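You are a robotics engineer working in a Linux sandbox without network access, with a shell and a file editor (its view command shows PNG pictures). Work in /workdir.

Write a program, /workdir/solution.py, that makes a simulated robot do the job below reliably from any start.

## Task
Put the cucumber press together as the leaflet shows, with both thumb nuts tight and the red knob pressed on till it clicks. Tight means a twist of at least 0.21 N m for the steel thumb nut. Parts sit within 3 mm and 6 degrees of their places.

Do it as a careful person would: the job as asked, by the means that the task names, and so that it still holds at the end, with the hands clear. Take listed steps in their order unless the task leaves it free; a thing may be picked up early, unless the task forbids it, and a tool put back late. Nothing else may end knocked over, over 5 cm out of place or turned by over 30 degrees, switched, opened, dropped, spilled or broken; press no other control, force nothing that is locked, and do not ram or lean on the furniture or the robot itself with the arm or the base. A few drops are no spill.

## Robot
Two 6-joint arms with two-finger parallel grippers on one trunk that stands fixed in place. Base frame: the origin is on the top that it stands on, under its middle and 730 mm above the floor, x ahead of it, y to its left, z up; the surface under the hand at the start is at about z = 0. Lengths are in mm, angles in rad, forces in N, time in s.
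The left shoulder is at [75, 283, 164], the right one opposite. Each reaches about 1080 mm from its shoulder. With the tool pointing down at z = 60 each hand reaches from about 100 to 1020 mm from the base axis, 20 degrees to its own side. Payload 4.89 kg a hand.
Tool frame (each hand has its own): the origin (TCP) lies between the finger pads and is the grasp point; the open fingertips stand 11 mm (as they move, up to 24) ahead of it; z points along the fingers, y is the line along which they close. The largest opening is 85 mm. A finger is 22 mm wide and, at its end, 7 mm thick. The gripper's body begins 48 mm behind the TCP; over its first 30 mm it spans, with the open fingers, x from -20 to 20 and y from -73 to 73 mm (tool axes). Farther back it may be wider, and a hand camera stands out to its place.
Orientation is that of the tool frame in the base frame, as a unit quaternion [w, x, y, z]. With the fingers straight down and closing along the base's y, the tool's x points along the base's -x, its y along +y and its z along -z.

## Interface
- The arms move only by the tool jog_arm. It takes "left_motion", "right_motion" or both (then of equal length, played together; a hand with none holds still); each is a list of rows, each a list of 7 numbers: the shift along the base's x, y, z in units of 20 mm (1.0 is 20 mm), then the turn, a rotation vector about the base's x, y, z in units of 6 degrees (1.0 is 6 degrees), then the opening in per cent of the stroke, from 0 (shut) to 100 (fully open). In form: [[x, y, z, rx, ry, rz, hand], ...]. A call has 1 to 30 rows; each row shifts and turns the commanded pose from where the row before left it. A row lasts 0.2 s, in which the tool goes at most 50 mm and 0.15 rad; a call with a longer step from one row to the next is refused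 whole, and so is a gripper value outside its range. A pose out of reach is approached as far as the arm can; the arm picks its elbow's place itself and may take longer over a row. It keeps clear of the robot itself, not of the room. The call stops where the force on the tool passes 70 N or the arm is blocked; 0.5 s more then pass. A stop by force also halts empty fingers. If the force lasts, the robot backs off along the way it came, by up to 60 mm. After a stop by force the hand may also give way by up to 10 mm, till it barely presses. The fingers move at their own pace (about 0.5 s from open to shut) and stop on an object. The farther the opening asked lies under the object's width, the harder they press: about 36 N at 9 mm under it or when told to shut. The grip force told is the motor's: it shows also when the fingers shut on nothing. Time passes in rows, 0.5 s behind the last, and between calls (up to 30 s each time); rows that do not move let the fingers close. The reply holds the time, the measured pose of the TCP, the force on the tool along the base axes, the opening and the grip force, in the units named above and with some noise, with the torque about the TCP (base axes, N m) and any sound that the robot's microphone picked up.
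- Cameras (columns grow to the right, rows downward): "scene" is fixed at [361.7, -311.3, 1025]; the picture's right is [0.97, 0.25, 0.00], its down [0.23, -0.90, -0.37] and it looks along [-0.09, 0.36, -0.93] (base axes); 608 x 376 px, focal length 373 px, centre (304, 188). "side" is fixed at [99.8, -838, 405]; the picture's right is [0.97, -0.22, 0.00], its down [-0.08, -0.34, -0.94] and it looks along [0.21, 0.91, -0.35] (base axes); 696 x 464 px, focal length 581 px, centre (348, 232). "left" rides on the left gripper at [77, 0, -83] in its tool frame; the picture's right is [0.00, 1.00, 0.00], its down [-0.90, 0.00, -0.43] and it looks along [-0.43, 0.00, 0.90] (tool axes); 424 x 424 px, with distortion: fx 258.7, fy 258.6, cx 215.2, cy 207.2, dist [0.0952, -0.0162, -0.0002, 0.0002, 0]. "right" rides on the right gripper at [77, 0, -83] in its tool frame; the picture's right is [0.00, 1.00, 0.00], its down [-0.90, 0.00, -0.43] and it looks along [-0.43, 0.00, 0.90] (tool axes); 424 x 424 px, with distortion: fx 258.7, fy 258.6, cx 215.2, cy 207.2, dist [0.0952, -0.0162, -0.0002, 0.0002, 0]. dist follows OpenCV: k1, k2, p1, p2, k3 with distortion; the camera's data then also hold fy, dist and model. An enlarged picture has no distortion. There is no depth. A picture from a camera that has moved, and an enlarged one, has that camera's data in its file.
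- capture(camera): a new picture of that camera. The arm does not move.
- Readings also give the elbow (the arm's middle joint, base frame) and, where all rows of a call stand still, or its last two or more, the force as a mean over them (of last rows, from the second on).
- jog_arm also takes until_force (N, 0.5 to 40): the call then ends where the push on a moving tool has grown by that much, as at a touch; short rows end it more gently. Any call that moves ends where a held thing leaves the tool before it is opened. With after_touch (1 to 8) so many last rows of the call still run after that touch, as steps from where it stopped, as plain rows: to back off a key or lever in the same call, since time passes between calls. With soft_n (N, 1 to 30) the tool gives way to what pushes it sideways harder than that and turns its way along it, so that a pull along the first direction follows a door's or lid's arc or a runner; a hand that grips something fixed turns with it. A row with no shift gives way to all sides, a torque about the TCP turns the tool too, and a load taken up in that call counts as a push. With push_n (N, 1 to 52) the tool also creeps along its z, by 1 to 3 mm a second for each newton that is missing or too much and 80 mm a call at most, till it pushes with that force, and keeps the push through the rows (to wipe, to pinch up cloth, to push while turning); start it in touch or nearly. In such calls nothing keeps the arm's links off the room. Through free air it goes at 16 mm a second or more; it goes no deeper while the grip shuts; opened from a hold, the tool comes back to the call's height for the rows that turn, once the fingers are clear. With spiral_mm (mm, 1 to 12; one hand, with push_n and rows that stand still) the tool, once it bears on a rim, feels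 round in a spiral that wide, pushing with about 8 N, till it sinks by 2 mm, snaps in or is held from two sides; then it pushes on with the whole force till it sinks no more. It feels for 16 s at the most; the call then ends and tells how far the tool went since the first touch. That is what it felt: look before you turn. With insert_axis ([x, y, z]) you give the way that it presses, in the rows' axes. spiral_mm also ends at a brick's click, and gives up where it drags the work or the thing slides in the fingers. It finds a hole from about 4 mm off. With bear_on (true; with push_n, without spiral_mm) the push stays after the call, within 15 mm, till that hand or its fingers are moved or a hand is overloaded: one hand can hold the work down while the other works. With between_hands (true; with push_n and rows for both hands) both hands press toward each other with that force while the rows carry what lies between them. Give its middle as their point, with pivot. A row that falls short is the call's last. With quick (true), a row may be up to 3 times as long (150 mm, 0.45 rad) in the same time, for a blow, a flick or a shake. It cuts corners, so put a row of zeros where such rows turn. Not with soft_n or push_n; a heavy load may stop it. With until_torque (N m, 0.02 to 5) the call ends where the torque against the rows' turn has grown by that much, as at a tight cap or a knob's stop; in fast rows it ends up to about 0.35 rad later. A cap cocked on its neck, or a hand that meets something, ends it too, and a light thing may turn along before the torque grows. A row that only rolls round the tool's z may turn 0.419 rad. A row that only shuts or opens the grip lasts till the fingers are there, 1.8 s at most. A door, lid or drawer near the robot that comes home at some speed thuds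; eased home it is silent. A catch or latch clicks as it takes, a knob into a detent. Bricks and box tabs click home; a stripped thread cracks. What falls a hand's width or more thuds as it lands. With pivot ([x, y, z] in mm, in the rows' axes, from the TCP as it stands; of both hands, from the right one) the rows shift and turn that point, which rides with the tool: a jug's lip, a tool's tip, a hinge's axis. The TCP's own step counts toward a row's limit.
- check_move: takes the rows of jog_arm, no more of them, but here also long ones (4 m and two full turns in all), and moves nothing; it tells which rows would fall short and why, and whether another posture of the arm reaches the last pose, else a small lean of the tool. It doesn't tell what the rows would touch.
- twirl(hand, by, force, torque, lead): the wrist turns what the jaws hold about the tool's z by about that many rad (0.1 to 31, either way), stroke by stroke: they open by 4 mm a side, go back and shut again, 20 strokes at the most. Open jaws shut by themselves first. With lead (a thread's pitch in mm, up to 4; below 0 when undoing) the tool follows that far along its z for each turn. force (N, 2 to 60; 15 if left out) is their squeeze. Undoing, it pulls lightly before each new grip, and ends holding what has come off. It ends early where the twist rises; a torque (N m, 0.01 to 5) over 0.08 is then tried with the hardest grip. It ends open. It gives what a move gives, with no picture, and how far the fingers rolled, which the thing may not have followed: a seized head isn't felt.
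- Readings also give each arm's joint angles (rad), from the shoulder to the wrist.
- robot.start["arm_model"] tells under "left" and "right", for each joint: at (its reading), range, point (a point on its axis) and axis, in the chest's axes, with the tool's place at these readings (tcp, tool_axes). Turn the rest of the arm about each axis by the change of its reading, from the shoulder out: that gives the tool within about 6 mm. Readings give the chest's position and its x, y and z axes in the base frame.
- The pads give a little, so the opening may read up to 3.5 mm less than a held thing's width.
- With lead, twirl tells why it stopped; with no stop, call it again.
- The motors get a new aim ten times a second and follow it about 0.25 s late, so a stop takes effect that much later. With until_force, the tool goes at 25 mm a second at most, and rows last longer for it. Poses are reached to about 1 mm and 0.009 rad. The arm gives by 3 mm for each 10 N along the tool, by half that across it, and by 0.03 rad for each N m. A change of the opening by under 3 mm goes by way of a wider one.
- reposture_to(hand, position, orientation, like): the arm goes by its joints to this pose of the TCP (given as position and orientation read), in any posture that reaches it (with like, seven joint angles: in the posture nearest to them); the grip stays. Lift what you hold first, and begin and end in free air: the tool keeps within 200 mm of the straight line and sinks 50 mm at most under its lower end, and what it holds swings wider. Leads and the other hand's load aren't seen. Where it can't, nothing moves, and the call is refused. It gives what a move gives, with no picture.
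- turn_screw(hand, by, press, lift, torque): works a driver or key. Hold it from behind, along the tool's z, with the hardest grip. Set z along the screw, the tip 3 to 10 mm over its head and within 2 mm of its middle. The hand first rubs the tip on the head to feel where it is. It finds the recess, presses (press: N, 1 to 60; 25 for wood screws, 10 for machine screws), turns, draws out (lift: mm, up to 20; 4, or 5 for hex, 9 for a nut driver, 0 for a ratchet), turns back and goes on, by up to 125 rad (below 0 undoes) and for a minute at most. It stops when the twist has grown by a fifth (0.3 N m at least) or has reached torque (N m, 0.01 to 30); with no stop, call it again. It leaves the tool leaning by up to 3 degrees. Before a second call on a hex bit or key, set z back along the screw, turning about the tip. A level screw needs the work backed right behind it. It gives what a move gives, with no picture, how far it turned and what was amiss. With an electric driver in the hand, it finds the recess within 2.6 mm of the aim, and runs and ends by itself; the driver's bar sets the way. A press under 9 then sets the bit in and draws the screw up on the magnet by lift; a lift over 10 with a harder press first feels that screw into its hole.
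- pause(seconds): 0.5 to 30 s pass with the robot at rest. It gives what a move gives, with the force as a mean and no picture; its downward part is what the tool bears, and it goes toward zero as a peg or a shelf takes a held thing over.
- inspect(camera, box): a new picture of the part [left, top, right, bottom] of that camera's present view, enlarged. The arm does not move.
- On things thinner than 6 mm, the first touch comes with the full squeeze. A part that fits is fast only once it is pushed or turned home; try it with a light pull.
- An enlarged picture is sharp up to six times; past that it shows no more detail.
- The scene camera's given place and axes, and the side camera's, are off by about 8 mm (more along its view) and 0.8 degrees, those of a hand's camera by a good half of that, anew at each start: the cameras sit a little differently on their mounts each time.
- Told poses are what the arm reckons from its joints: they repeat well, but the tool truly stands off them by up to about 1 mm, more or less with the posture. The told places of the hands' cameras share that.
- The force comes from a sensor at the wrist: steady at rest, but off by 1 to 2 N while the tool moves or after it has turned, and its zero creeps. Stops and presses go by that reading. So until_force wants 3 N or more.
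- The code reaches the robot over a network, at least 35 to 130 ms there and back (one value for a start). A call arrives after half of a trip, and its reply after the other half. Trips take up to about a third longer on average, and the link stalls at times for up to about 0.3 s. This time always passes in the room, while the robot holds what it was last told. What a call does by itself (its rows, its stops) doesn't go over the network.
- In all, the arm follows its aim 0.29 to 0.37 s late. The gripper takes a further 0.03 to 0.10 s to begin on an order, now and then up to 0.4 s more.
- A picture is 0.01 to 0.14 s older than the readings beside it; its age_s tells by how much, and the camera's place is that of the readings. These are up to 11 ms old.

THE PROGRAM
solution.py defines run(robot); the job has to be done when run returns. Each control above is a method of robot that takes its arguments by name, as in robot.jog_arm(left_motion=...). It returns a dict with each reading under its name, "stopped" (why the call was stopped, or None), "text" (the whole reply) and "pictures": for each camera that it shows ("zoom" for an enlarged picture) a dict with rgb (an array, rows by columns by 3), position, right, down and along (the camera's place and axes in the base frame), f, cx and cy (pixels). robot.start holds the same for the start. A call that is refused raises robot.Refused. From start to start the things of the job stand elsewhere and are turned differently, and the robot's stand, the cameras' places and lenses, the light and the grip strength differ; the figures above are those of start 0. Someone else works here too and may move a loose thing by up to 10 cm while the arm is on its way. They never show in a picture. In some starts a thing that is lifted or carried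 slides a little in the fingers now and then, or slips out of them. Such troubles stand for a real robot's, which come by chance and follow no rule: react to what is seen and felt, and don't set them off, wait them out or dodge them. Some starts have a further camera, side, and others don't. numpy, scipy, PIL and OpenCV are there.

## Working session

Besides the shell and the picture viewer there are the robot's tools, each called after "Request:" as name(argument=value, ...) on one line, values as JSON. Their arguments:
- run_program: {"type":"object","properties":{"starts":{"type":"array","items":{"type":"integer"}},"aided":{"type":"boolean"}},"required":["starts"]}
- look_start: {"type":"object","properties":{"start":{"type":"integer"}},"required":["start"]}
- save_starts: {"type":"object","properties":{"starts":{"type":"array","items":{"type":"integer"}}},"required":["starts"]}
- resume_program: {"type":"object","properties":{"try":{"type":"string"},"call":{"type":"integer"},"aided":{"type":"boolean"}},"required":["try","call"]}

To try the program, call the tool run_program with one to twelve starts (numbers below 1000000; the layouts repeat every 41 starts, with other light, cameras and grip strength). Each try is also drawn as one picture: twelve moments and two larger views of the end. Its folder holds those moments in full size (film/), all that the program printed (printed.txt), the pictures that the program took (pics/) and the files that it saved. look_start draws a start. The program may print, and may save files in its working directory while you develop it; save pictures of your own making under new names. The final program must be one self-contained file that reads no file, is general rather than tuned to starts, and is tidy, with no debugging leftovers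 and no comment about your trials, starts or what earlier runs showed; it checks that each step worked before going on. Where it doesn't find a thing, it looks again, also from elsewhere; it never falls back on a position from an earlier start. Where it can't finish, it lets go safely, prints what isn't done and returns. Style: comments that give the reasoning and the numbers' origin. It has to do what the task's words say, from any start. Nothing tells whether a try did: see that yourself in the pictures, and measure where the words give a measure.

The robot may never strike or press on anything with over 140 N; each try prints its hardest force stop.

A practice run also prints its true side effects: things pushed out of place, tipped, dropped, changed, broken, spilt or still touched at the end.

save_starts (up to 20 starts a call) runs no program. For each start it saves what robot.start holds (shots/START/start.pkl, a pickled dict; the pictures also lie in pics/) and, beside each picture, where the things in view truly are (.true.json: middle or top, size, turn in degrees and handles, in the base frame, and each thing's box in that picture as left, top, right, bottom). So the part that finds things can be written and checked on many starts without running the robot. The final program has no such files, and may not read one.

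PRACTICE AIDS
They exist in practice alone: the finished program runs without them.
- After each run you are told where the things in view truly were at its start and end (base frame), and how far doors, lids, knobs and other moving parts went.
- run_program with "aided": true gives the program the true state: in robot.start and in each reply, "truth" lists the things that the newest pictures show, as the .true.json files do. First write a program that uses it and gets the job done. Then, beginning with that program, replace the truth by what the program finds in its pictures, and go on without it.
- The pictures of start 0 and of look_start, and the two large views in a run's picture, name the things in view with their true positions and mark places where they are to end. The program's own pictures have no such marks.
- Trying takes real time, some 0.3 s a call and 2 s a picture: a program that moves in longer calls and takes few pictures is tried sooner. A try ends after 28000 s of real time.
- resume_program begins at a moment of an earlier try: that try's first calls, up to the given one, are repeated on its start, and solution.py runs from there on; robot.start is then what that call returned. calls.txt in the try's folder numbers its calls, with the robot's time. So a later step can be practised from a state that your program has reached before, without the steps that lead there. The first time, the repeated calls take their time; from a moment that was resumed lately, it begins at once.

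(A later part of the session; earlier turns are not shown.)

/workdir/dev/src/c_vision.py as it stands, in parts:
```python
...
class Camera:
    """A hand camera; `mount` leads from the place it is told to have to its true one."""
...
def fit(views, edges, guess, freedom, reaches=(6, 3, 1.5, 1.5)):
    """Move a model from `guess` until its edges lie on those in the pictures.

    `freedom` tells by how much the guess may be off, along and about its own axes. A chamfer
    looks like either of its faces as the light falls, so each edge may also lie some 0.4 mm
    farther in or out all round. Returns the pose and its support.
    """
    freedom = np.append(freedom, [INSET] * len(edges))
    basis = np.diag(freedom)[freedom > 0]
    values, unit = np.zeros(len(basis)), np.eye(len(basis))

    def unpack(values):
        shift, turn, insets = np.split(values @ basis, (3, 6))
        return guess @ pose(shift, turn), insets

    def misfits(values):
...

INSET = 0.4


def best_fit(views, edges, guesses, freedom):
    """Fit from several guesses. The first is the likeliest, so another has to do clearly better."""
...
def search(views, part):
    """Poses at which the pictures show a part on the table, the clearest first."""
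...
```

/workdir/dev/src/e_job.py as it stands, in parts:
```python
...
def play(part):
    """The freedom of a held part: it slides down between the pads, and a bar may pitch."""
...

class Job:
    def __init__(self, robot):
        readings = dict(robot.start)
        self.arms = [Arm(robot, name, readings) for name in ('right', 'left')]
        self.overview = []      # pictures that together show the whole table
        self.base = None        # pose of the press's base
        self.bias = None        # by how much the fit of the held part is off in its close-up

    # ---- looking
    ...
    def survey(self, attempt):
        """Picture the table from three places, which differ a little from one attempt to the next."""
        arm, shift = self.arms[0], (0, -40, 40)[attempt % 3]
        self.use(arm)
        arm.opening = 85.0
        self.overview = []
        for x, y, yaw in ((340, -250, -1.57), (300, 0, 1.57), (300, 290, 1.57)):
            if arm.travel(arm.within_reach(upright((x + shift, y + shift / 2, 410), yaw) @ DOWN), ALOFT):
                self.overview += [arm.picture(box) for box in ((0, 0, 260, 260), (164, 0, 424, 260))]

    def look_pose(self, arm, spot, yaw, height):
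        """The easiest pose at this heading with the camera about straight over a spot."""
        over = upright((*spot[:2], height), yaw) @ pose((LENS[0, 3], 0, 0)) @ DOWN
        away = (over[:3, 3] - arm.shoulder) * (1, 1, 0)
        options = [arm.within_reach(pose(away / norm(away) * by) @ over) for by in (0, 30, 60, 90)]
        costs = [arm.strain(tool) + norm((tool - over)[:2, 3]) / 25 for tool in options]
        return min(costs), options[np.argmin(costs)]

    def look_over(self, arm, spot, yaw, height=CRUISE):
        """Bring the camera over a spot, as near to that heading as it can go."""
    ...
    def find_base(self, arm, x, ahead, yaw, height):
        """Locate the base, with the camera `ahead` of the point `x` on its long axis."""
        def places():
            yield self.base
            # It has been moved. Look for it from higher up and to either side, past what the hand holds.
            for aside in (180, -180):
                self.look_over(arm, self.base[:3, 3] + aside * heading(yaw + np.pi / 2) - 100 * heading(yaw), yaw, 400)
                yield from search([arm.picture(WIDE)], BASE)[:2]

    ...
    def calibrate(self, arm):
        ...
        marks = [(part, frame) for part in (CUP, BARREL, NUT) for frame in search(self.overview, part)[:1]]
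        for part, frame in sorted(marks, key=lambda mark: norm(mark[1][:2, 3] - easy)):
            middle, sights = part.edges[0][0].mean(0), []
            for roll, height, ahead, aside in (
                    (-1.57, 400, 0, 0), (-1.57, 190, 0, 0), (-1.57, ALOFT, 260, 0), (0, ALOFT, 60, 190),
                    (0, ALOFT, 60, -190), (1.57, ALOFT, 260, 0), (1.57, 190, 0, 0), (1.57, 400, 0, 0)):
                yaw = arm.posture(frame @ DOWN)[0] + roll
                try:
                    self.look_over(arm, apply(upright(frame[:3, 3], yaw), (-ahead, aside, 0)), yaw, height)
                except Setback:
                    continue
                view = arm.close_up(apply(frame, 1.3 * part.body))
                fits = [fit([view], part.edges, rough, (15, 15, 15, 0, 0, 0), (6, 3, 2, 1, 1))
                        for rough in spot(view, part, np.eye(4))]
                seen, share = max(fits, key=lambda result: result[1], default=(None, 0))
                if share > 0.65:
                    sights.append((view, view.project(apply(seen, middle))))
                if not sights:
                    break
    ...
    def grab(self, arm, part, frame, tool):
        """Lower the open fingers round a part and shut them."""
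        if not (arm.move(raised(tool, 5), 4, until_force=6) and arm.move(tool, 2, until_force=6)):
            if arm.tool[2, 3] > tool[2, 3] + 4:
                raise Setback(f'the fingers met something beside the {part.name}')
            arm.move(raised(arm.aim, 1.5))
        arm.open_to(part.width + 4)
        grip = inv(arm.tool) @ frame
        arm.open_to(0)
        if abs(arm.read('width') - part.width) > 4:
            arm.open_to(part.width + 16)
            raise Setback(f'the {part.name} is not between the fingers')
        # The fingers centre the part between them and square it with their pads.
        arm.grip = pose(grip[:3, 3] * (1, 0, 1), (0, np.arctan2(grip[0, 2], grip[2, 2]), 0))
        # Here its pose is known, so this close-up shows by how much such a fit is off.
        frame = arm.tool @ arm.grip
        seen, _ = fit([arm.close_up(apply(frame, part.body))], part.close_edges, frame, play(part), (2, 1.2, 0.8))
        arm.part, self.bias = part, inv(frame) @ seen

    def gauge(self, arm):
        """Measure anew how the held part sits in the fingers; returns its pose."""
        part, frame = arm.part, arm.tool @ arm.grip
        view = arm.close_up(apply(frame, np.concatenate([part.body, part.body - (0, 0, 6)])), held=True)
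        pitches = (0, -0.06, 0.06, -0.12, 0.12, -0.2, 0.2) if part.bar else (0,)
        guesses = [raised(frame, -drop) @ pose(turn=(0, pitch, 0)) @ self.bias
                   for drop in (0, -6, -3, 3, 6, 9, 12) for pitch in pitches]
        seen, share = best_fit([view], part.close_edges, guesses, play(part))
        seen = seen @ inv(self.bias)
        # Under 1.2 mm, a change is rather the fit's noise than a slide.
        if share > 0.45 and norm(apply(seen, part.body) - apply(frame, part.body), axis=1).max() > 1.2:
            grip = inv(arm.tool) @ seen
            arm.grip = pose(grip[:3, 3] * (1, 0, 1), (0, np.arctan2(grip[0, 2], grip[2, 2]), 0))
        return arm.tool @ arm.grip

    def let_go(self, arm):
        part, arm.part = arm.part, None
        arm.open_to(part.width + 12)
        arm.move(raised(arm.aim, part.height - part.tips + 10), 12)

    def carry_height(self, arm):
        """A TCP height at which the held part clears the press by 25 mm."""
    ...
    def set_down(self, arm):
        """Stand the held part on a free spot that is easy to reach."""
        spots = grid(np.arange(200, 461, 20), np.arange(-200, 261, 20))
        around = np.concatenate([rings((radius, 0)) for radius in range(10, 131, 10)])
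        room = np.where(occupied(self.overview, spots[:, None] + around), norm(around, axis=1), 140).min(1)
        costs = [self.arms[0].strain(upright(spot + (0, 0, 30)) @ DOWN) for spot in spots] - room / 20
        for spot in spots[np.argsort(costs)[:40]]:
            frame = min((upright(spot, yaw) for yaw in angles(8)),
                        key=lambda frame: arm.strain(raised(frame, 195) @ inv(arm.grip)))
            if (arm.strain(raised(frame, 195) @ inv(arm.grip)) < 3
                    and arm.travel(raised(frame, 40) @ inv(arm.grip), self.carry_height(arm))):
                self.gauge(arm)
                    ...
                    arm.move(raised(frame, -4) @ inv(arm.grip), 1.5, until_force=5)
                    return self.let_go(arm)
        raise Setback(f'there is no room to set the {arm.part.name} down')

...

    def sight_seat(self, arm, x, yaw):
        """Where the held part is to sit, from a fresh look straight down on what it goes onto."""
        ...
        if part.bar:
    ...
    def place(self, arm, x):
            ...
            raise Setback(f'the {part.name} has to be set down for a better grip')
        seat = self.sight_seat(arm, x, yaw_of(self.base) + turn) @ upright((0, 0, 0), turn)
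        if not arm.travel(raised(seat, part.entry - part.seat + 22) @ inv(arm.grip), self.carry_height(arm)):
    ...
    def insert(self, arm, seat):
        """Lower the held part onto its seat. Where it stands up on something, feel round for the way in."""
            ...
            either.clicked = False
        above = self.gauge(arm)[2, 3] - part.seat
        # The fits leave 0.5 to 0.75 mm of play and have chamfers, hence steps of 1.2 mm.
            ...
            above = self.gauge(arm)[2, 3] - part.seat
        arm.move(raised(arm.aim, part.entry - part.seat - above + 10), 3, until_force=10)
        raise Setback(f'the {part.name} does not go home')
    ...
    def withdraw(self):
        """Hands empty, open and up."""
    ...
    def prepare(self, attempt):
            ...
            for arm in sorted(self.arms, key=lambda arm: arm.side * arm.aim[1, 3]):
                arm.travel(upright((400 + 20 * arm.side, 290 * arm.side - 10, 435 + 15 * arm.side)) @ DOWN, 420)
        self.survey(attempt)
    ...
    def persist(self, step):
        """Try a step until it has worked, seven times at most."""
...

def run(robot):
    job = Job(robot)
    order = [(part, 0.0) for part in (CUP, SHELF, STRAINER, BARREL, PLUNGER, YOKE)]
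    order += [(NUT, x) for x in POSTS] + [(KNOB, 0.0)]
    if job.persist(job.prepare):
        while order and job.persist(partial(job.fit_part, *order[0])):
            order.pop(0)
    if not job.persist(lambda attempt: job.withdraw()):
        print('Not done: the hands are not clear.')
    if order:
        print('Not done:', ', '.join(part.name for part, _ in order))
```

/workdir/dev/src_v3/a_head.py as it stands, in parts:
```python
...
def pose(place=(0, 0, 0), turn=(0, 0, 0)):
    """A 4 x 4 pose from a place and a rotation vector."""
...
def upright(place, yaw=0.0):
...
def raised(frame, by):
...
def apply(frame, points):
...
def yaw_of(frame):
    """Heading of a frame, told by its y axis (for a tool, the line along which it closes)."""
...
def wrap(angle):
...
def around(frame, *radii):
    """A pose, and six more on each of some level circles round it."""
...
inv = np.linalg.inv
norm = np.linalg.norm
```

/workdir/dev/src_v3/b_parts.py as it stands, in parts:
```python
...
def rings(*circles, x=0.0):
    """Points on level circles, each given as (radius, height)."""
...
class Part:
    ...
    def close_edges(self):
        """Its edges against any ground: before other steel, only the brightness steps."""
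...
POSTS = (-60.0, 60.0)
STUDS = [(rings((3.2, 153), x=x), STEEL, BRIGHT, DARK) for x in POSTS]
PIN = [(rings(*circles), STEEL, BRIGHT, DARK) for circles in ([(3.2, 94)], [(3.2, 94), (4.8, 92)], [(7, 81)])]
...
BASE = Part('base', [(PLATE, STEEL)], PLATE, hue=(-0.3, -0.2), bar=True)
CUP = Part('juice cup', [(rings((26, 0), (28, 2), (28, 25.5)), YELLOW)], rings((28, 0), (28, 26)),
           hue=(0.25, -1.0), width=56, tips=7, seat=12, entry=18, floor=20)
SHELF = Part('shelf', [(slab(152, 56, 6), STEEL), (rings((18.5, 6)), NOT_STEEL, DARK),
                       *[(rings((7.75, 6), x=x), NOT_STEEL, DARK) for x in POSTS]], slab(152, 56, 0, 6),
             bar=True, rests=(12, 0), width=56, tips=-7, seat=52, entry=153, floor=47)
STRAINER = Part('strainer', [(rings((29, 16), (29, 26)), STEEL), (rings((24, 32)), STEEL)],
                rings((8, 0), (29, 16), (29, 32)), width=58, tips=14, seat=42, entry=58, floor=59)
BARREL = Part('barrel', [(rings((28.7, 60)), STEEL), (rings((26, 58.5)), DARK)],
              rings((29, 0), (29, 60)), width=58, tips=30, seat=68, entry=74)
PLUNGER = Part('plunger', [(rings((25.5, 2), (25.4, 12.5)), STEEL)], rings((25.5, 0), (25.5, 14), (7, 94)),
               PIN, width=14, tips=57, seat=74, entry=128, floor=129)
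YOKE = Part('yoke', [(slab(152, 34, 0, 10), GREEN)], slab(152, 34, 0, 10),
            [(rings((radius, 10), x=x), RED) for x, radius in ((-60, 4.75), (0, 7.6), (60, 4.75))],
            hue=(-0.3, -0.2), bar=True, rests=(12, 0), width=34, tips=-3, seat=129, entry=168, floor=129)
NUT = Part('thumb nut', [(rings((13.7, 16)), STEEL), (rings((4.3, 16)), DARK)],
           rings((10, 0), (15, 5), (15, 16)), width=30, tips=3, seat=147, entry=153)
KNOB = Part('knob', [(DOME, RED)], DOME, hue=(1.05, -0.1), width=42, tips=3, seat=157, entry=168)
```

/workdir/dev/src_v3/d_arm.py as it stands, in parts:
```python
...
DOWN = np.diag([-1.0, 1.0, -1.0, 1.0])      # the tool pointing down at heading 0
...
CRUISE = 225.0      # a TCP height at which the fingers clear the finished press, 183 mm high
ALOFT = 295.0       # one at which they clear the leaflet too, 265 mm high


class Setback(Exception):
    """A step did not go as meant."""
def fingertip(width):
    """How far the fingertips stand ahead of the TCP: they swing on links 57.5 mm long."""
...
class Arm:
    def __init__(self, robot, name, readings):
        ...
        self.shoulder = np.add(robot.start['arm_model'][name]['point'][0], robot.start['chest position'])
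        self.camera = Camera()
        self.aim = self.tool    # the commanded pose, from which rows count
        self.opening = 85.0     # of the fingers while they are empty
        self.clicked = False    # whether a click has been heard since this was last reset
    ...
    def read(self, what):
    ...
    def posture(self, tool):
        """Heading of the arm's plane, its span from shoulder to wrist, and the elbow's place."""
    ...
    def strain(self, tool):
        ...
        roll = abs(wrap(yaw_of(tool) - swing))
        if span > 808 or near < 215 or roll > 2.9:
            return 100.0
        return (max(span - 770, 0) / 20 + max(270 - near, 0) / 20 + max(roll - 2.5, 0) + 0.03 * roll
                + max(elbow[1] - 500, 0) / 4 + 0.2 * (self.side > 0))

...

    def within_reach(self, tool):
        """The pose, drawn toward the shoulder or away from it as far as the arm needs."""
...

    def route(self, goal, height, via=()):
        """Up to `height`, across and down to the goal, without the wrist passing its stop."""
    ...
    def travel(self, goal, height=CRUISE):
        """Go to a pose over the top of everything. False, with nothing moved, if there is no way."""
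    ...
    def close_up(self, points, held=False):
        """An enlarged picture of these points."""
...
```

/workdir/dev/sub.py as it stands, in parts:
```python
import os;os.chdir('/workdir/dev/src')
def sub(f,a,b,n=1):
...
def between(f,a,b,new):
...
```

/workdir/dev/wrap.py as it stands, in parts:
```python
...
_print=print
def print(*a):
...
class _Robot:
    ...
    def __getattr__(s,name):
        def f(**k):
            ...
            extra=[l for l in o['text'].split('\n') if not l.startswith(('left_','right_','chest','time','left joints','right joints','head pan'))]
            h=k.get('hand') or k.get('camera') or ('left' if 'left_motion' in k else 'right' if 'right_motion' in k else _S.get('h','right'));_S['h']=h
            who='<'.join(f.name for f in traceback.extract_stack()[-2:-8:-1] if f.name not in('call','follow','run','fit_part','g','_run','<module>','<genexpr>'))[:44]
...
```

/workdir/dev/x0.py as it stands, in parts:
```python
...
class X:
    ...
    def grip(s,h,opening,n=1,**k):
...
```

```bash
cd /workdir/dev; cat > /tmp/e.py <<'E'
import sys;sys.path.insert(0,'/workdir/dev')
from sub import *
sub('c_vision.py',"[INSET] * len","[0.3] * len");sub('c_vision.py',"INSET = 0.4\n\n\n","");sub('c_vision.py',"some 0.4 mm","some 0.3 mm")
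sub('d_arm.py',"""        self.camera = Camera()
""","""        self.camera = Camera()
        self.outmost = np.pi    # how far it may swing out to its own side
""")
sub('d_arm.py',"if span > 808 or near < 215 or roll > 2.9:","if span > 808 or near < 215 or roll > 2.9 or self.side * swing > self.outmost + 0.01:")
sub('d_arm.py',"max(elbow[1] - 500, 0) / 4","max(elbow[1] - ELBOW_ROOM, 0) / 4")
sub('d_arm.py',"""265 mm high
""","""265 mm high
ELBOW_ROOM = 490.0  # the y up to which an elbow keeps off the wall on the left
""")
between('d_arm.py',"    def within_reach","    def route",'''    def mind(self, places):
        """Keep the shoulder off tall things. Its housing juts 210 mm inward, 62 mm to either side at their height."""
        offsets = [(place - self.shoulder)[:2] for place in places]
        self.outmost = min([np.arctan2(self.side * y, x) + np.arccos(62 / max(np.hypot(x, y), 62))
                            for x, y in offsets if np.hypot(x, y) < 220], default=np.pi)

    def within_reach(self, tool):
        """The pose, drawn toward the shoulder, away from it or round it as far as the arm needs."""
        for _ in range(4):
            swing, span, elbow = self.posture(tool)
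            out = (apply(tool, (0, 0, -242)) - self.shoulder) * (1, 1, 0)
            # A hand that comes close to its shoulder sends the elbow back, toward the wall.
            cramped = max(250 - norm(out), 1.3 * (elbow[1] - ELBOW_ROOM) * (swing < 0), 0)
            turn = upright((0, 0, 0), self.side * min(self.outmost - self.side * swing, 0))
            tool = pose(apply(turn, out) * (1 + (cramped - max(span - 800, 0)) / norm(out)) - out) @ tool
        return tool

''')
sub('e_job.py',"""        self.overview = []      # pictures""","""        self.steps = [(part, 0.0) for part in (CUP, SHELF, STRAINER, BARREL, PLUNGER, YOKE)]
        self.steps += [(NUT, x) for x in POSTS] + [(KNOB, 0.0)]     # those of the leaflet that are still to do
        self.overview = []      # pictures""")
sub('e_job.py',"""(164, 0, 424, 260))]
""","""(164, 0, 424, 260))]
        self.mind_plunger()

    def mind_plunger(self):
        \"\"\"Of the loose things, only the plunger is tall enough for a shoulder to sweep it.\"\"\"
        found = search(self.overview, PLUNGER)[:1] if (PLUNGER, 0) in self.steps else []
        for arm in self.arms:
            arm.mind([frame[:3, 3] for frame in found])
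""")
sub('e_job.py',"""                try:
                    self.look_over(arm, apply(upright(frame[:3, 3], yaw), (-ahead, aside, 0)), yaw, height)
""","""                # There are walls ahead and on the left.
                place = np.minimum(apply(upright(frame[:3, 3], yaw), (-ahead, aside, 0)), (450, 380, 0))
                try:
                    self.look_over(arm, place, yaw, height)
""")
sub('e_job.py',"arm.travel(upright((400 + 20 * arm.side, 290 * arm.side - 10, 435 + 15 * arm.side)) @ DOWN, 420)","arm.travel(upright((420, 280, 450) if arm.side > 0 else (400, -230, 420)) @ DOWN, 420)")
between('e_job.py',"    def gauge","    def let_go",'''    def gauge(self, arm):
        """Measure anew how the held part sits in the fingers; returns its pose."""
        part, frame = arm.part, arm.tool @ arm.grip
        # It may be anywhere between the deepest grip and the fingertips.
        least, most = np.array([part.tips, part.height]) + fingertip(part.width) - arm.grip[2, 3]
        view = arm.close_up(apply(frame, np.concatenate([part.body, part.body - (0, 0, most)])), held=True)
        pitches = (0, -0.06, 0.06, -0.12, 0.12, -0.2, 0.2) if part.bar else (0,)
        guesses = [raised(frame, -drop) @ pose(turn=(0, pitch, 0)) @ self.bias
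                   for drop in (0, *np.arange(least, most - 1, 3)) for pitch in pitches]
        seen, share = best_fit([view], part.close_edges, guesses, play(part))
        seen = seen @ inv(self.bias)
        # Under 1.2 mm, a change is rather the fit's noise than a slide.
        moved = norm(apply(seen, part.body) - apply(frame, part.body), axis=1).max() > 1.2
        if share > 0.45 and moved and least - 3 < (frame - seen)[2, 3] < most:
            arm.grip = squared(inv(arm.tool) @ seen)
        return arm.tool @ arm.grip

''')
sub('e_job.py',"""        # The fingers centre the part between them and square it with their pads.
        arm.grip = pose(grip[:3, 3] * (1, 0, 1), (0, np.arctan2(grip[0, 2], grip[2, 2]), 0))
""","""        arm.grip = squared(grip)
""")
sub('e_job.py',"""class Job:""",'''def squared(grip):
    """A part's pose in the tool frame once the fingers have centred it and squared it with their pads."""
    return pose(grip[:3, 3] * (1, 0, 1), (0, np.arctan2(grip[0, 2], grip[2, 2]), 0))


class Job:''')
between('e_job.py',"    def sight_seat","    def place",'''    def sight(self, arm, under, x):
        """The level place and the heading of a part on the press, or of the studs, from straight above."""
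        frame = raised(self.base, under.seat)
        if under is BASE:
            edges = [STUDS[POSTS.index(x)]] if x else STUDS
            views = [arm.close_up(apply(frame, edge[0])) for edge in edges]
            freedom = (1.5, 1.5, 0.5, 0, 0, 0.02 * arm.part.bar)
        else:
            edges = PIN if under is PLUNGER else under.close_edges[:2]
            views = [arm.close_up(apply(frame, rings((30, under.height)) if under.bar else edges[0][0]))]
            freedom = (2, 2, 0.5, 0, 0, 0)
        seen, share = best_fit(views, edges, around(frame, 2, 4), freedom)
        if share < 0.5:
            raise Setback(f'the seat of the {arm.part.name} is not to be seen')
        return upright(apply(seen, (x, 0, 0)) * (1, 1, 0), yaw_of(seen))

    def seats(self, arm, x, yaw):
        """The poses to which the held part is to be lowered in turn, from a fresh look at what it goes onto."""
        part, height = arm.part, self.carry_height(arm)
        if part.bar:
            # Held crosswise and off to the side, a bar leaves both studs in view.
            yaw = min(yaw - np.pi / 2, yaw + np.pi / 2,
                      key=lambda yaw: self.look_pose(arm, self.base[:3, 3], yaw, ALOFT)[0])
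            height = ALOFT
        self.find_base(arm, x, 12 * part.bar, yaw, height)
        under = {STRAINER: SHELF, BARREL: STRAINER, PLUNGER: BARREL, KNOB: PLUNGER}.get(part, BASE)
        seat = raised(self.sight(arm, under, x), part.seat)
        if part is not YOKE:
            return [seat]
        # The stack has play, so the yoke first catches the plunger's rod and then draws it between the studs.
        return [upright((*self.sight(arm, PLUNGER, x)[:2, 3], STUD_TOP - 0.5), yaw_of(seat)), seat]

''')
between('e_job.py',"        seat = self.sight_seat","        self.let_go(arm)",'''        seats = [seat @ upright((0, 0, 0), turn) for seat in self.seats(arm, x, yaw_of(self.base) + turn)]
        if not arm.travel(raised(seats[0], part.entry + 22 - seats[0][2, 3]) @ inv(arm.grip), self.carry_height(arm)):
            raise Setback('the press is out of reach')
        for seat in seats:
            self.insert(arm, seat)
''')
sub('e_job.py',"self.gauge(arm)[2, 3] - part.seat","(self.gauge(arm) - seat)[2, 3]",0)
sub('e_job.py',"part.entry - part.seat - above + 10","part.entry - seat[2, 3] - above + 10")
sub('b_parts.py',"STUDS = [(rings((3.2, 153)","STUD_TOP = 153.0\nSTUDS = [(rings((3.2, STUD_TOP)")
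sub('b_parts.py',"entry=153","entry=STUD_TOP",0)
between('e_job.py',"def run(robot)","",'''def run(robot):
    job = Job(robot)
    if job.persist(job.prepare):
        while job.steps and job.persist(partial(job.fit_part, *job.steps[0])):
            job.steps.pop(0)
            job.mind_plunger()
    if not job.persist(lambda attempt: job.withdraw()):
        print('Not done: the hands are not clear.')
    if job.steps:
        print('Not done:', ', '.join(part.name for part, _ in job.steps))
''')
E
python3 /tmp/e.py; cd /workdir; sed -i 's/extra=\[l for l in o\[.text.\].split(.\\n.) if not l.startswith((/&"hardest","stops so",/' dev/wrap.py; python3 - <<'E'
s=open('/workdir/dev/wrap.py').read()
s=s.replace("            h=k.get('hand')","            if 'leant' in o['text']: _print('[%d] ARM'%_S['n'],[l for l in extra if 'leant' in l][0][4:])\n            h=k.get('hand')")
open('/workdir/dev/wrap.py','w').write(s)
E
grep -n "extra=" dev/wrap.py; python3 dev/build.py dev/wrap.py dev/p3.py; cp -r dev/src dev/src_v4
```

```text
17:            extra=[l for l in o['text'].split('\n') if not l.startswith(("hardest","stops so",'left_','right_','chest','time','left joints','right joints','head pan'))]
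1214 lines
```

Request:
run_program(starts=[14,16,17,18,20,22,24,25,26,27,28,29], aided=true)

```text
start 14: the program ran to its end; ended at 683 s after 511 calls; force stops 0; side effects: none; picture: runs/022_start14/film.png
truly, at the start (base frame, mm): press base middle [158.0, -34.0, 76.0], turned 18.0 degrees; juice cup middle [171.0, 101.0, 13.0], turned 88.0 degrees; press shelf middle [365.0, 237.0, 15.0], turned 12.0 degrees; strainer funnel middle [351.0, 3.0, 16.0], turned -6.0 degrees; press barrel middle [275.0, -342.0, 30.0], turned -85.0 degrees; press plunger middle [432.0, -359.0, 47.0], turned -112.0 degrees; press yoke middle [349.0, 318.0, 17.0], turned 12.0 degrees; steel thumb nut middle [383.0, -120.0, 8.0], turned -30.0 degrees; steel thumb nut middle [311.0, -230.0, 8.0], turned -171.0 degrees; palm knob middle [243.0, -177.0, 13.0], turned 38.0 degrees; bar rest middle [358.0, 274.0, 6.0], turned 12.0 degrees; cucumber press leaflet middle [557.0, -75.0, 133.0], turned -91.0 degrees; strainer rest middle [315.0, 120.0, 9.0], turned -90.0 degrees; cell cap middle [415.0, -515.0, 13.0], turned -90.0 degrees
truly, at the end (base frame, mm): press base middle [157.0, -35.0, 76.0], turned 18.0 degrees; juice cup middle [156.0, -35.0, 25.0], turned -169.0 degrees; press shelf middle [156.0, -35.0, 55.0], turned 18.0 degrees; strainer funnel middle [156.0, -36.0, 58.0], turned 36.0 degrees; press barrel middle [156.0, -36.0, 98.0], turned -126.0 degrees; press plunger middle [156.0, -36.0, 121.0], turned -145.0 degrees; press yoke middle [157.0, -35.0, 134.0], turned 18.0 degrees; steel thumb nut middle [100.0, -53.0, 147.0], turned -6.0 degrees; steel thumb nut middle [286.0, -261.0, 8.0], turned -22.0 degrees; palm knob middle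 [243.0, -177.0, 13.0], turned 38.0 degrees; cucumber press leaflet middle [557.0, -75.0, 133.0], turned -91.0 degrees; round cell middle [270.0, -515.0, 25.0], turned -90.0 degrees; round cell middle [205.0, -515.0, 25.0], turned -90.0 degrees; cell cap middle [415.0, -515.0, 13.0], turned -90.0 degrees; cell cap middle [352.0, -557.0, 13.0], turned -94.0 degrees; strainer rest middle [315.0, 120.0, 9.0], turned -90.0 degrees
[128] Setback: the shelf slipped out of the hand.
[240] Setback: the barrel slipped out of the hand.
[511] Setback: the thumb nut slipped out of the hand.
abort

start 16: the program ran to its end; ended at 944 s after 739 calls; force stops 0; side effects: none; picture: runs/022_start16/film.png
truly, at the start (base frame, mm): press base middle [253.0, 30.0, 76.0], turned -154.0 degrees; juice cup middle [281.0, 168.0, 13.0], turned -70.0 degrees; press shelf middle [358.0, 288.0, 15.0], turned -32.0 degrees; strainer funnel middle [413.0, 51.0, 18.0], turned -57.0 degrees; press barrel middle [253.0, -114.0, 30.0], turned -156.0 degrees; press plunger middle [344.0, -187.0, 47.0], turned 154.0 degrees; press yoke middle [402.0, 358.0, 17.0], turned -32.0 degrees; steel thumb nut middle [197.0, -276.0, 8.0], turned 20.0 degrees; steel thumb nut middle [188.0, -330.0, 8.0], turned -62.0 degrees; palm knob middle [290.0, -309.0, 13.0], turned 30.0 degrees; cucumber press leaflet middle [592.0, 43.0, 133.0], turned -91.0 degrees; strainer rest middle [413.0, 51.0, 9.0], turned -57.0 degrees; bar rest middle [378.0, 320.0, 6.0], turned -32.0 degrees
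truly, at the end (base frame, mm): press base middle [254.0, 29.0, 76.0], turned -155.0 degrees; juice cup middle [253.0, 29.0, 25.0], turned -140.0 degrees; press shelf middle [254.0, 30.0, 55.0], turned 25.0 degrees; strainer funnel middle [254.0, 31.0, 58.0], turned -35.0 degrees; press barrel middle [253.0, 31.0, 98.0], turned -170.0 degrees; press plunger middle [254.0, 30.0, 121.0], turned -81.0 degrees; press yoke middle [254.0, 30.0, 134.0], turned -155.0 degrees; steel thumb nut middle [199.0, 4.0, 147.0], turned 48.0 degrees; steel thumb nut middle [308.0, 55.0, 147.0], turned 14.0 degrees; palm knob middle [254.0, 30.0, 171.0], turned 75.0 degrees; strainer rest middle [413.0, 51.0, 9.0], turned -57.0 degrees; cucumber press leaflet middle [592.0, 43.0, 133.0], turned -91.0 degrees; bar rest middle [378.0, 320.0, 6.0], turned -32.0 degrees
[523] Setback: the thumb nut does not go home.
END

start 17: the program ran to its end; ended at 850 s after 654 calls; force stops 0; side effects: none; picture: runs/022_start17/film.png
truly, at the start (base frame, mm): press base middle [319.0, -45.0, 76.0], turned -80.0 degrees; juice cup middle [126.0, -128.0, 13.0], turned 6.0 degrees; press shelf middle [311.0, 278.0, 15.0], turned -14.0 degrees; strainer funnel middle [253.0, 172.0, 16.0], turned -105.0 degrees; press barrel middle [162.0, -29.0, 30.0], turned -104.0 degrees; press plunger middle [279.0, -268.0, 47.0], turned 105.0 degrees; press yoke middle [331.0, 359.0, 17.0], turned -14.0 degrees; steel thumb nut middle [449.0, -16.0, 8.0], turned -112.0 degrees; steel thumb nut middle [433.0, -358.0, 8.0], turned 123.0 degrees; palm knob middle [304.0, -353.0, 13.0], turned -33.0 degrees; cucumber press leaflet middle [605.0, 1.0, 133.0], turned -89.0 degrees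; cell cap middle [465.0, -465.0, 13.0], turned -90.0 degrees; cell cap middle [390.0, -465.0, 13.0], turned -90.0 degrees; round cell middle [320.0, -465.0, 25.0], turned -90.0 degrees; bar rest middle [320.0, 315.0, 6.0], turned -14.0 degrees
truly, at the end (base frame, mm): press base middle [319.0, -45.0, 76.0], turned -81.0 degrees; juice cup middle [319.0, -45.0, 25.0], turned 5.0 degrees; press shelf middle [319.0, -44.0, 55.0], turned -81.0 degrees; strainer funnel middle [320.0, -44.0, 58.0], turned -150.0 degrees; press barrel middle [319.0, -44.0, 98.0], turned -105.0 degrees; press plunger middle [320.0, -44.0, 121.0], turned 154.0 degrees; press yoke middle [319.0, -45.0, 134.0], turned 99.0 degrees; steel thumb nut middle [329.0, -104.0, 147.0], turned -126.0 degrees; steel thumb nut middle [309.0, 14.0, 147.0], turned -93.0 degrees; palm knob middle [320.0, -44.0, 170.0], turned -118.0 degrees; cucumber press leaflet middle [605.0, 1.0, 133.0], turned -89.0 degrees; strainer rest middle [365.0, 170.0, 9.0], turned -90.0 degrees
END

start 18: the program ran to its end; ended at 865 s after 731 calls; force stops 0; side effects: none; picture: runs/022_start18/film.png
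truly, at the start (base frame, mm): press base middle [254.0, -112.0, 76.0], turned -165.0 degrees; juice cup middle [114.0, 16.0, 13.0], turned 114.0 degrees; press shelf middle [135.0, 149.0, 15.0], turned -15.0 degrees; strainer funnel middle [342.0, 18.0, 16.0], turned 169.0 degrees; press barrel middle [77.0, -181.0, 30.0], turned 52.0 degrees; press plunger middle [200.0, -335.0, 47.0], turned 67.0 degrees; press yoke middle [157.0, 229.0, 17.0], turned -15.0 degrees; steel thumb nut middle [278.0, -367.0, 8.0], turned 12.0 degrees; steel thumb nut middle [219.0, -440.0, 8.0], turned 102.0 degrees; palm knob middle [338.0, -251.0, 13.0], turned -105.0 degrees; cucumber press leaflet middle [500.0, -128.0, 133.0], turned -89.0 degrees; strainer rest middle [265.0, 70.0, 9.0], turned -90.0 degrees; cell cap middle [365.0, -565.0, 13.0], turned -90.0 degrees; cell cap middle [290.0, -565.0, 13.0], turned -90.0 degrees; round cell middle [220.0, -565.0, 25.0], turned -90.0 degrees; gear cover middle [280.0, -655.0, 17.0], turned -180.0 degrees
truly, at the end (base frame, mm): press base middle [254.0, -112.0, 76.0], turned -166.0 degrees; juice cup middle [254.0, -112.0, 25.0], turned 2.0 degrees; press shelf middle [254.0, -112.0, 55.0], turned -166.0 degrees; strainer funnel middle [254.0, -112.0, 58.0], turned -126.0 degrees; press barrel middle [253.0, -113.0, 98.0], turned 41.0 degrees; press plunger middle [253.0, -113.0, 121.0], turned 143.0 degrees; press yoke middle [253.0, -113.0, 134.0], turned -166.0 degrees; steel thumb nut middle [196.0, -126.0, 147.0], turned -63.0 degrees; steel thumb nut middle [313.0, -98.0, 147.0], turned 9.0 degrees; palm knob middle [253.0, -113.0, 170.0], turned -81.0 degrees; cucumber press leaflet middle [500.0, -128.0, 133.0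], turned -89.0 degrees; strainer rest middle [265.0, 70.0, 9.0], turned -90.0 degrees; bar rest middle [145.0, 186.0, 6.0], turned -15.0 degrees
[259] Setback: the strainer has been moved.
END

start 20: the program ran to its end; ended at 760 s after 560 calls; force stops 0; side effects: none; picture: runs/022_start20/film.png
truly, at the start (base frame, mm): press base middle [140.0, 25.0, 76.0], turned 86.0 degrees; juice cup middle [145.0, 185.0, 13.0], turned -47.0 degrees; press shelf middle [302.0, 212.0, 15.0], turned 13.0 degrees; strainer funnel middle [391.0, -89.0, 16.0], turned 6.0 degrees; press barrel middle [229.0, -218.0, 30.0], turned 170.0 degrees; press plunger middle [118.0, -306.0, 47.0], turned -47.0 degrees; press yoke middle [283.0, 293.0, 17.0], turned 13.0 degrees; steel thumb nut middle [440.0, -420.0, 8.0], turned 172.0 degrees; steel thumb nut middle [321.0, -316.0, 8.0], turned 116.0 degrees; palm knob middle [268.0, -33.0, 13.0], turned 46.0 degrees; cucumber press leaflet middle [567.0, 5.0, 133.0], turned -92.0 degrees; bar rest middle [293.0, 249.0, 6.0], turned 13.0 degrees; strainer rest middle [315.0, 120.0, 9.0], turned -90.0 degrees; cell cap middle [415.0, -515.0, 13.0], turned -90.0 degrees
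truly, at the end (base frame, mm): press base middle [139.0, 25.0, 76.0], turned 86.0 degrees; juice cup middle [139.0, 26.0, 25.0], turned -46.0 degrees; press shelf middle [139.0, 25.0, 55.0], turned -94.0 degrees; strainer funnel middle [138.0, 25.0, 58.0], turned 20.0 degrees; press barrel middle [138.0, 25.0, 98.0], turned 141.0 degrees; press plunger middle [138.0, 26.0, 121.0], turned 29.0 degrees; press yoke middle [139.0, 26.0, 134.0], turned -94.0 degrees; steel thumb nut middle [382.0, -259.0, 8.0], turned -9.0 degrees; steel thumb nut middle [135.0, -35.0, 147.0], turned 54.0 degrees; palm knob middle [268.0, -33.0, 13.0], turned 46.0 degrees; cucumber press leaflet middle [567.0, 5.0, 133.0], turned -92.0 degrees; cell cap middle [340.0, -515.0, 13.0], turned -90.0 degrees; round cell middle [270.0, -515.0, 25.0], turned -90.0 degrees; cell cap middle [415.0, -515.0, 13.0], turned -90.0 degrees; strainer rest middle [315.0, 120.0, 9.0], turned -90.0 degrees; round cell middle [205.0, -515.0, 25.0], turned -90.0 degrees
[200] Setback: the barrel has to be set down for a better grip.
[315] Setback: the plunger has to be set down for a better grip.
[560] Setback: the thumb nut slipped out of the hand.
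abort

start 22: the program ran to its end; ended at 401 s after 284 calls; force stops 0; side effects: none; picture: runs/022_start22/film.png
truly, at the start (base frame, mm): press base middle [322.0, 74.0, 76.0], turned -138.0 degrees; juice cup middle [343.0, 422.0, 13.0], turned 88.0 degrees; press shelf middle [197.0, 304.0, 15.0], turned -2.0 degrees; strainer funnel middle [137.0, 55.0, 16.0], turned -85.0 degrees; press barrel middle [119.0, 193.0, 30.0], turned -54.0 degrees; press plunger middle [336.0, -148.0, 47.0], turned 62.0 degrees; press yoke middle [200.0, 387.0, 17.0], turned -2.0 degrees; steel thumb nut middle [312.0, -60.0, 8.0], turned -162.0 degrees; steel thumb nut middle [185.0, -35.0, 8.0], turned 148.0 degrees; palm knob middle [450.0, -259.0, 13.0], turned 46.0 degrees; cucumber press leaflet middle [544.0, 24.0, 133.0], turned -88.0 degrees; strainer rest middle [315.0, 220.0, 9.0], turned -90.0 degrees; window handle middle [-6.0, 729.0, 647.0], turned to 0.0 degrees (shut 0.0, open 90.0); bar rest middle [199.0, 342.0, 6.0], turned -2.0 degrees
truly, at the end (base frame, mm): press base middle [322.0, 74.0, 76.0], turned -138.0 degrees; juice cup middle [322.0, 73.0, 25.0], turned 59.0 degrees; press shelf middle [322.0, 74.0, 55.0], turned -137.0 degrees; strainer funnel middle [323.0, 74.0, 58.0], turned -62.0 degrees; press barrel middle [177.0, 181.0, 30.0], turned -60.0 degrees; press plunger middle [336.0, -148.0, 47.0], turned 62.0 degrees; press yoke middle [200.0, 387.0, 17.0], turned -2.0 degrees; steel thumb nut middle [312.0, -60.0, 8.0], turned -162.0 degrees; steel thumb nut middle [185.0, -35.0, 8.0], turned 148.0 degrees; palm knob middle [450.0, -259.0, 13.0], turned 46.0 degrees; strainer rest middle [315.0,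 220.0, 9.0], turned -90.0 degrees; bar rest middle [199.0, 342.0, 6.0], turned -2.0 degrees; cucumber press leaflet middle [544.0, 24.0, 133.0], turned -88.0 degrees
truly, parts that move: window handle turns from 0 (shut) to 90 (open) degrees: 0 at the start, 0 to 0 on the way, 0 at the end; window sash turns from 0 (shut) to 80 (open) degrees: 0 at the start, 0 to 0 on the way, 0 at the end; second left window handle turns from 0 (shut) to 90 (open) degrees: 0 at the start, 0 to 0 on the way, 0 at the end
[135] Setback: the shelf slipped out of the hand.
[244] Setback: the barrel slipped out of the hand.
[284] Setback: the barrel slipped out of the hand.
abort

start 24: the program ran to its end; ended at 784 s after 590 calls; force stops 0; side effects: none; picture: runs/022_start24/film.png
truly, at the start (base frame, mm): press base middle [294.0, -121.0, 76.0], turned -98.0 degrees; juice cup middle [172.0, -63.0, 13.0], turned 68.0 degrees; press shelf middle [299.0, 177.0, 15.0], turned 4.0 degrees; strainer funnel middle [236.0, 49.0, 16.0], turned 62.0 degrees; press barrel middle [219.0, -278.0, 30.0], turned -59.0 degrees; press plunger middle [471.0, -320.0, 47.0], turned -38.0 degrees; press yoke middle [293.0, 260.0, 17.0], turned 4.0 degrees; steel thumb nut middle [399.0, -348.0, 8.0], turned 52.0 degrees; steel thumb nut middle [395.0, -188.0, 8.0], turned -112.0 degrees; palm knob middle [409.0, -56.0, 13.0], turned -75.0 degrees; cucumber press leaflet middle [569.0, -25.0, 133.0], turned -85.0 degrees; cell cap middle [465.0, -565.0, 13.0], turned -90.0 degrees; strainer rest middle [365.0, 70.0, 9.0], turned -90.0 degrees; cell cap middle [390.0, -565.0, 13.0], turned -90.0 degrees; bar rest middle [296.0, 215.0, 6.0], turned 4.0 degrees
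truly, at the end (base frame, mm): press base middle [294.0, -121.0, 76.0], turned -98.0 degrees; juice cup middle [294.0, -122.0, 25.0], turned 79.0 degrees; press shelf middle [294.0, -122.0, 55.0], turned -99.0 degrees; strainer funnel middle [294.0, -122.0, 58.0], turned 44.0 degrees; press barrel middle [295.0, -122.0, 98.0], turned -57.0 degrees; press plunger middle [295.0, -122.0, 121.0], turned -57.0 degrees; press yoke middle [295.0, -122.0, 134.0], turned 81.0 degrees; steel thumb nut middle [303.0, -62.0, 147.0], turned 14.0 degrees; steel thumb nut middle [285.0, -181.0, 147.0], turned 138.0 degrees; palm knob middle [295.0, -122.0, 170.0], turned -103.0 degrees; strainer rest middle [365.0, 70.0, 9.0], turned -90.0 degrees; cucumber press leaflet middle [569.0, -25.0, 133.0], turned -85.0 degrees; bar rest middle [296.0, 215.0, 6.0], turned 4.0 degrees
END

start 25: the program ran to its end; ended at 835 s after 612 calls; force stops 0; side effects: none; picture: runs/022_start25/film.png
truly, at the start (base frame, mm): press base middle [174.0, 64.0, 76.0], turned 92.0 degrees; juice cup middle [325.0, -53.0, 13.0], turned 170.0 degrees; press shelf middle [332.0, 289.0, 15.0], turned 12.0 degrees; strainer funnel middle [421.0, 122.0, 18.0], turned -85.0 degrees; press barrel middle [220.0, -137.0, 30.0], turned 65.0 degrees; press plunger middle [282.0, 120.0, 47.0], turned 102.0 degrees; press yoke middle [315.0, 371.0, 17.0], turned 12.0 degrees; steel thumb nut middle [335.0, -148.0, 8.0], turned 71.0 degrees; steel thumb nut middle [412.0, -184.0, 8.0], turned -2.0 degrees; palm knob middle [322.0, -266.0, 13.0], turned -25.0 degrees; cucumber press leaflet middle [601.0, -110.0, 133.0], turned -96.0 degrees; bar rest middle [324.0, 327.0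, 6.0], turned 12.0 degrees; strainer rest middle [421.0, 122.0, 9.0], turned -85.0 degrees
truly, at the end (base frame, mm): press base middle [174.0, 63.0, 76.0], turned 92.0 degrees; juice cup middle [174.0, 63.0, 25.0], turned 161.0 degrees; press shelf middle [174.0, 63.0, 55.0], turned -88.0 degrees; strainer funnel middle [175.0, 64.0, 58.0], turned -122.0 degrees; press barrel middle [175.0, 63.0, 98.0], turned 71.0 degrees; press plunger middle [175.0, 63.0, 121.0], turned -131.0 degrees; press yoke middle [174.0, 62.0, 134.0], turned 92.0 degrees; steel thumb nut middle [172.0, 123.0, 147.0], turned -60.0 degrees; steel thumb nut middle [176.0, 3.0, 147.0], turned -64.0 degrees; palm knob middle [175.0, 63.0, 170.0], turned 116.0 degrees; strainer rest middle [421.0, 122.0, 9.0], turned -85.0 degrees; bar rest middle [324.0, 327.0, 6.0], turned 12.0 degrees
[232] Setback: the plunger has to be set down for a better grip.
END

start 26: the program ran to its end; ended at 907 s after 655 calls; force stops 0; side effects: none; picture: runs/022_start26/film.png
truly, at the start (base frame, mm): press base middle [324.0, -26.0, 76.0], turned -164.0 degrees; juice cup middle [149.0, 8.0, 13.0], turned 78.0 degrees; press shelf middle [388.0, 220.0, 15.0], turned 13.0 degrees; strainer funnel middle [178.0, 158.0, 18.0], turned -124.0 degrees; press barrel middle [323.0, -278.0, 30.0], turned 70.0 degrees; press plunger middle [121.0, -266.0, 47.0], turned 121.0 degrees; press yoke middle [369.0, 301.0, 17.0], turned 13.0 degrees; steel thumb nut middle [333.0, -364.0, 8.0], turned 56.0 degrees; steel thumb nut middle [207.0, -262.0, 8.0], turned 66.0 degrees; palm knob middle [138.0, -95.0, 13.0], turned -43.0 degrees; bar rest middle [379.0, 257.0, 6.0],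 turned 13.0 degrees; cucumber press leaflet middle [560.0, -60.0, 133.0], turned -88.0 degrees; cell cap middle [415.0, -515.0, 13.0], turned -90.0 degrees; cell cap middle [340.0, -515.0, 13.0], turned -90.0 degrees; round cell middle [270.0, -515.0, 25.0], turned -90.0 degrees; strainer rest middle [178.0, 158.0, 9.0], turned -124.0 degrees
truly, at the end (base frame, mm): press base middle [324.0, -27.0, 76.0], turned -165.0 degrees; juice cup middle [325.0, -27.0, 25.0], turned 88.0 degrees; press shelf middle [324.0, -27.0, 55.0], turned 15.0 degrees; strainer funnel middle [325.0, -27.0, 58.0], turned -83.0 degrees; press barrel middle [325.0, -27.0, 98.0], turned -168.0 degrees; press plunger middle [325.0, -27.0, 121.0], turned -175.0 degrees; press yoke middle [324.0, -27.0, 134.0], turned -165.0 degrees; steel thumb nut middle [266.0, -42.0, 147.0], turned 76.0 degrees; steel thumb nut middle [382.0, -12.0, 147.0], turned 66.0 degrees; palm knob middle [325.0, -27.0, 171.0], turned -47.0 degrees; cucumber press leaflet middle [560.0, -60.0, 133.0], turned -88.0 degrees; strainer rest middle [178.0, 158.0, 9.0], turned -124.0 degrees; bar rest middle [379.0, 257.0, 6.0], turned 13.0 degrees
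[191] Setback: the barrel has been moved.
[590] Setback: the knob slipped out of the hand.
END

start 27: the program ran to its end; ended at 733 s after 584 calls; force stops 0; side effects: none; picture: runs/022_start27/film.png
truly, at the start (base frame, mm): press base middle [375.0, 33.0, 76.0], turned -23.0 degrees; juice cup middle [203.0, -60.0, 13.0], turned 67.0 degrees; press shelf middle [189.0, 267.0, 15.0], turned -26.0 degrees; strainer funnel middle [186.0, 48.0, 16.0], turned -12.0 degrees; press barrel middle [443.0, -197.0, 30.0], turned 171.0 degrees; press plunger middle [131.0, -232.0, 47.0], turned -119.0 degrees; press yoke middle [226.0, 341.0, 17.0], turned -26.0 degrees; steel thumb nut middle [126.0, -83.0, 8.0], turned -98.0 degrees; steel thumb nut middle [287.0, -147.0, 8.0], turned -17.0 degrees; palm knob middle [216.0, -168.0, 13.0], turned -168.0 degrees; cucumber press leaflet middle [602.0, -27.0, 133.0], turned -87.0 degrees; strainer rest middle [365.0, 170.0, 9.0], turned -90.0 degrees; bar rest middle [206.0, 301.0, 6.0], turned -26.0 degrees
truly, at the end (base frame, mm): press base middle [375.0, 32.0, 76.0], turned -24.0 degrees; juice cup middle [375.0, 32.0, 25.0], turned 24.0 degrees; press shelf middle [375.0, 32.0, 55.0], turned 156.0 degrees; strainer funnel middle [375.0, 32.0, 58.0], turned 27.0 degrees; press barrel middle [375.0, 32.0, 98.0], turned 172.0 degrees; press plunger middle [375.0, 32.0, 121.0], turned -167.0 degrees; press yoke middle [376.0, 32.0, 134.0], turned 157.0 degrees; steel thumb nut middle [320.0, 56.0, 147.0], turned 98.0 degrees; steel thumb nut middle [430.0, 8.0, 147.0], turned -10.0 degrees; palm knob middle [375.0, 32.0, 170.0], turned 44.0 degrees; cucumber press leaflet middle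 [602.0, -27.0, 133.0], turned -87.0 degrees; strainer rest middle [365.0, 170.0, 9.0], turned -90.0 degrees; bar rest middle [206.0, 301.0, 6.0], turned -26.0 degrees
END

start 28: the program ran to its end; ended at 849 s after 620 calls; force stops 0; side effects: none; picture: runs/022_start28/film.png
truly, at the start (base frame, mm): press base middle [232.0, -21.0, 76.0], turned 169.0 degrees; juice cup middle [240.0, 123.0, 13.0], turned -14.0 degrees; press shelf middle [270.0, 379.0, 15.0], turned -5.0 degrees; strainer funnel middle [78.0, 159.0, 16.0], turned 39.0 degrees; press barrel middle [432.0, -72.0, 30.0], turned -61.0 degrees; press plunger middle [165.0, 110.0, 47.0], turned -89.0 degrees; press yoke middle [278.0, 462.0, 17.0], turned -5.0 degrees; steel thumb nut middle [400.0, 77.0, 8.0], turned 86.0 degrees; steel thumb nut middle [297.0, -123.0, 8.0], turned 91.0 degrees; palm knob middle [227.0, -153.0, 13.0], turned -18.0 degrees; cucumber press leaflet middle [619.0, 155.0, 133.0], turned -88.0 degrees; cell cap middle [465.0, -365.0, 13.0], turned -90.0 degrees; strainer rest middle [365.0, 270.0, 9.0], turned -90.0 degrees; bar rest middle [273.0, 417.0, 6.0], turned -5.0 degrees; cell cap middle [390.0, -365.0, 13.0], turned -90.0 degrees
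truly, at the end (base frame, mm): press base middle [232.0, -22.0, 76.0], turned 169.0 degrees; juice cup middle [232.0, -22.0, 25.0], turned -29.0 degrees; press shelf middle [233.0, -22.0, 55.0], turned 168.0 degrees; strainer funnel middle [233.0, -22.0, 58.0], turned 83.0 degrees; press barrel middle [233.0, -22.0, 98.0], turned -62.0 degrees; press plunger middle [232.0, -22.0, 121.0], turned -2.0 degrees; press yoke middle [232.0, -22.0, 134.0], turned 168.0 degrees; steel thumb nut middle [173.0, -10.0, 147.0], turned -66.0 degrees; steel thumb nut middle [291.0, -34.0, 147.0], turned 28.0 degrees; palm knob middle [232.0, -22.0, 170.0], turned -94.0 degrees; strainer rest middle [365.0, 270.0, 9.0], turned -90.0 degrees; round cell middle [255.0, -365.0, 25.0], turned -90.0 degrees; round cell middle [320.0, -365.0, 25.0], turned -90.0 degrees
[269] Setback: the yoke has to be set down for a better grip.
END

start 29: the program ran to its end; ended at 561 s after 391 calls; force stops 0; side effects: none; picture: runs/022_start29/film.png
truly, at the start (base frame, mm): press base middle [308.0, 6.0, 76.0], turned -117.0 degrees; juice cup middle [133.0, -19.0, 13.0], turned 64.0 degrees; press shelf middle [399.0, 260.0, 15.0], turned 8.0 degrees; strainer funnel middle [459.0, -10.0, 16.0], turned -76.0 degrees; press barrel middle [238.0, -382.0, 30.0], turned 18.0 degrees; press plunger middle [127.0, -205.0, 47.0], turned -110.0 degrees; press yoke middle [388.0, 342.0, 17.0], turned 8.0 degrees; steel thumb nut middle [178.0, -115.0, 8.0], turned 101.0 degrees; steel thumb nut middle [452.0, -208.0, 8.0], turned -133.0 degrees; palm knob middle [280.0, -161.0, 13.0], turned -168.0 degrees; cucumber press leaflet middle [614.0, 26.0, 133.0],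 turned -91.0 degrees; bar rest middle [394.0, 297.0, 6.0], turned 8.0 degrees; strainer rest middle [365.0, 170.0, 9.0], turned -90.0 degrees; cell cap middle [465.0, -465.0, 13.0], turned -90.0 degrees; cell cap middle [390.0, -465.0, 13.0], turned -90.0 degrees
truly, at the end (base frame, mm): press base middle [308.0, 6.0, 76.0], turned -117.0 degrees; juice cup middle [308.0, 6.0, 25.0], turned 12.0 degrees; press shelf middle [308.0, 6.0, 55.0], turned 63.0 degrees; strainer funnel middle [308.0, 6.0, 58.0], turned -68.0 degrees; press barrel middle [308.0, 5.0, 98.0], turned -108.0 degrees; press plunger middle [307.0, 6.0, 121.0], turned -125.0 degrees; press yoke middle [308.0, 7.0, 134.0], turned 63.0 degrees; steel thumb nut middle [180.0, -47.0, 8.0], turned 103.0 degrees; steel thumb nut middle [452.0, -208.0, 8.0], turned -133.0 degrees; palm knob middle [280.0, -161.0, 13.0], turned -168.0 degrees; strainer rest middle [365.0, 170.0, 9.0], turned -90.0 degrees; round cell middle [255.0, -465.0, 25.0], turned -90.0 degrees; round cell middle [320.0, -465.0, 25.0], turned -90.0 degrees; cell cap middle [390.0, -465.0, 13.0], turned -90.0 degrees
[235] Setback: the plunger slipped out of the hand.
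[277] Setback: the plunger slipped out of the hand.
[391] Setback: the thumb nut has been moved.
abort
```

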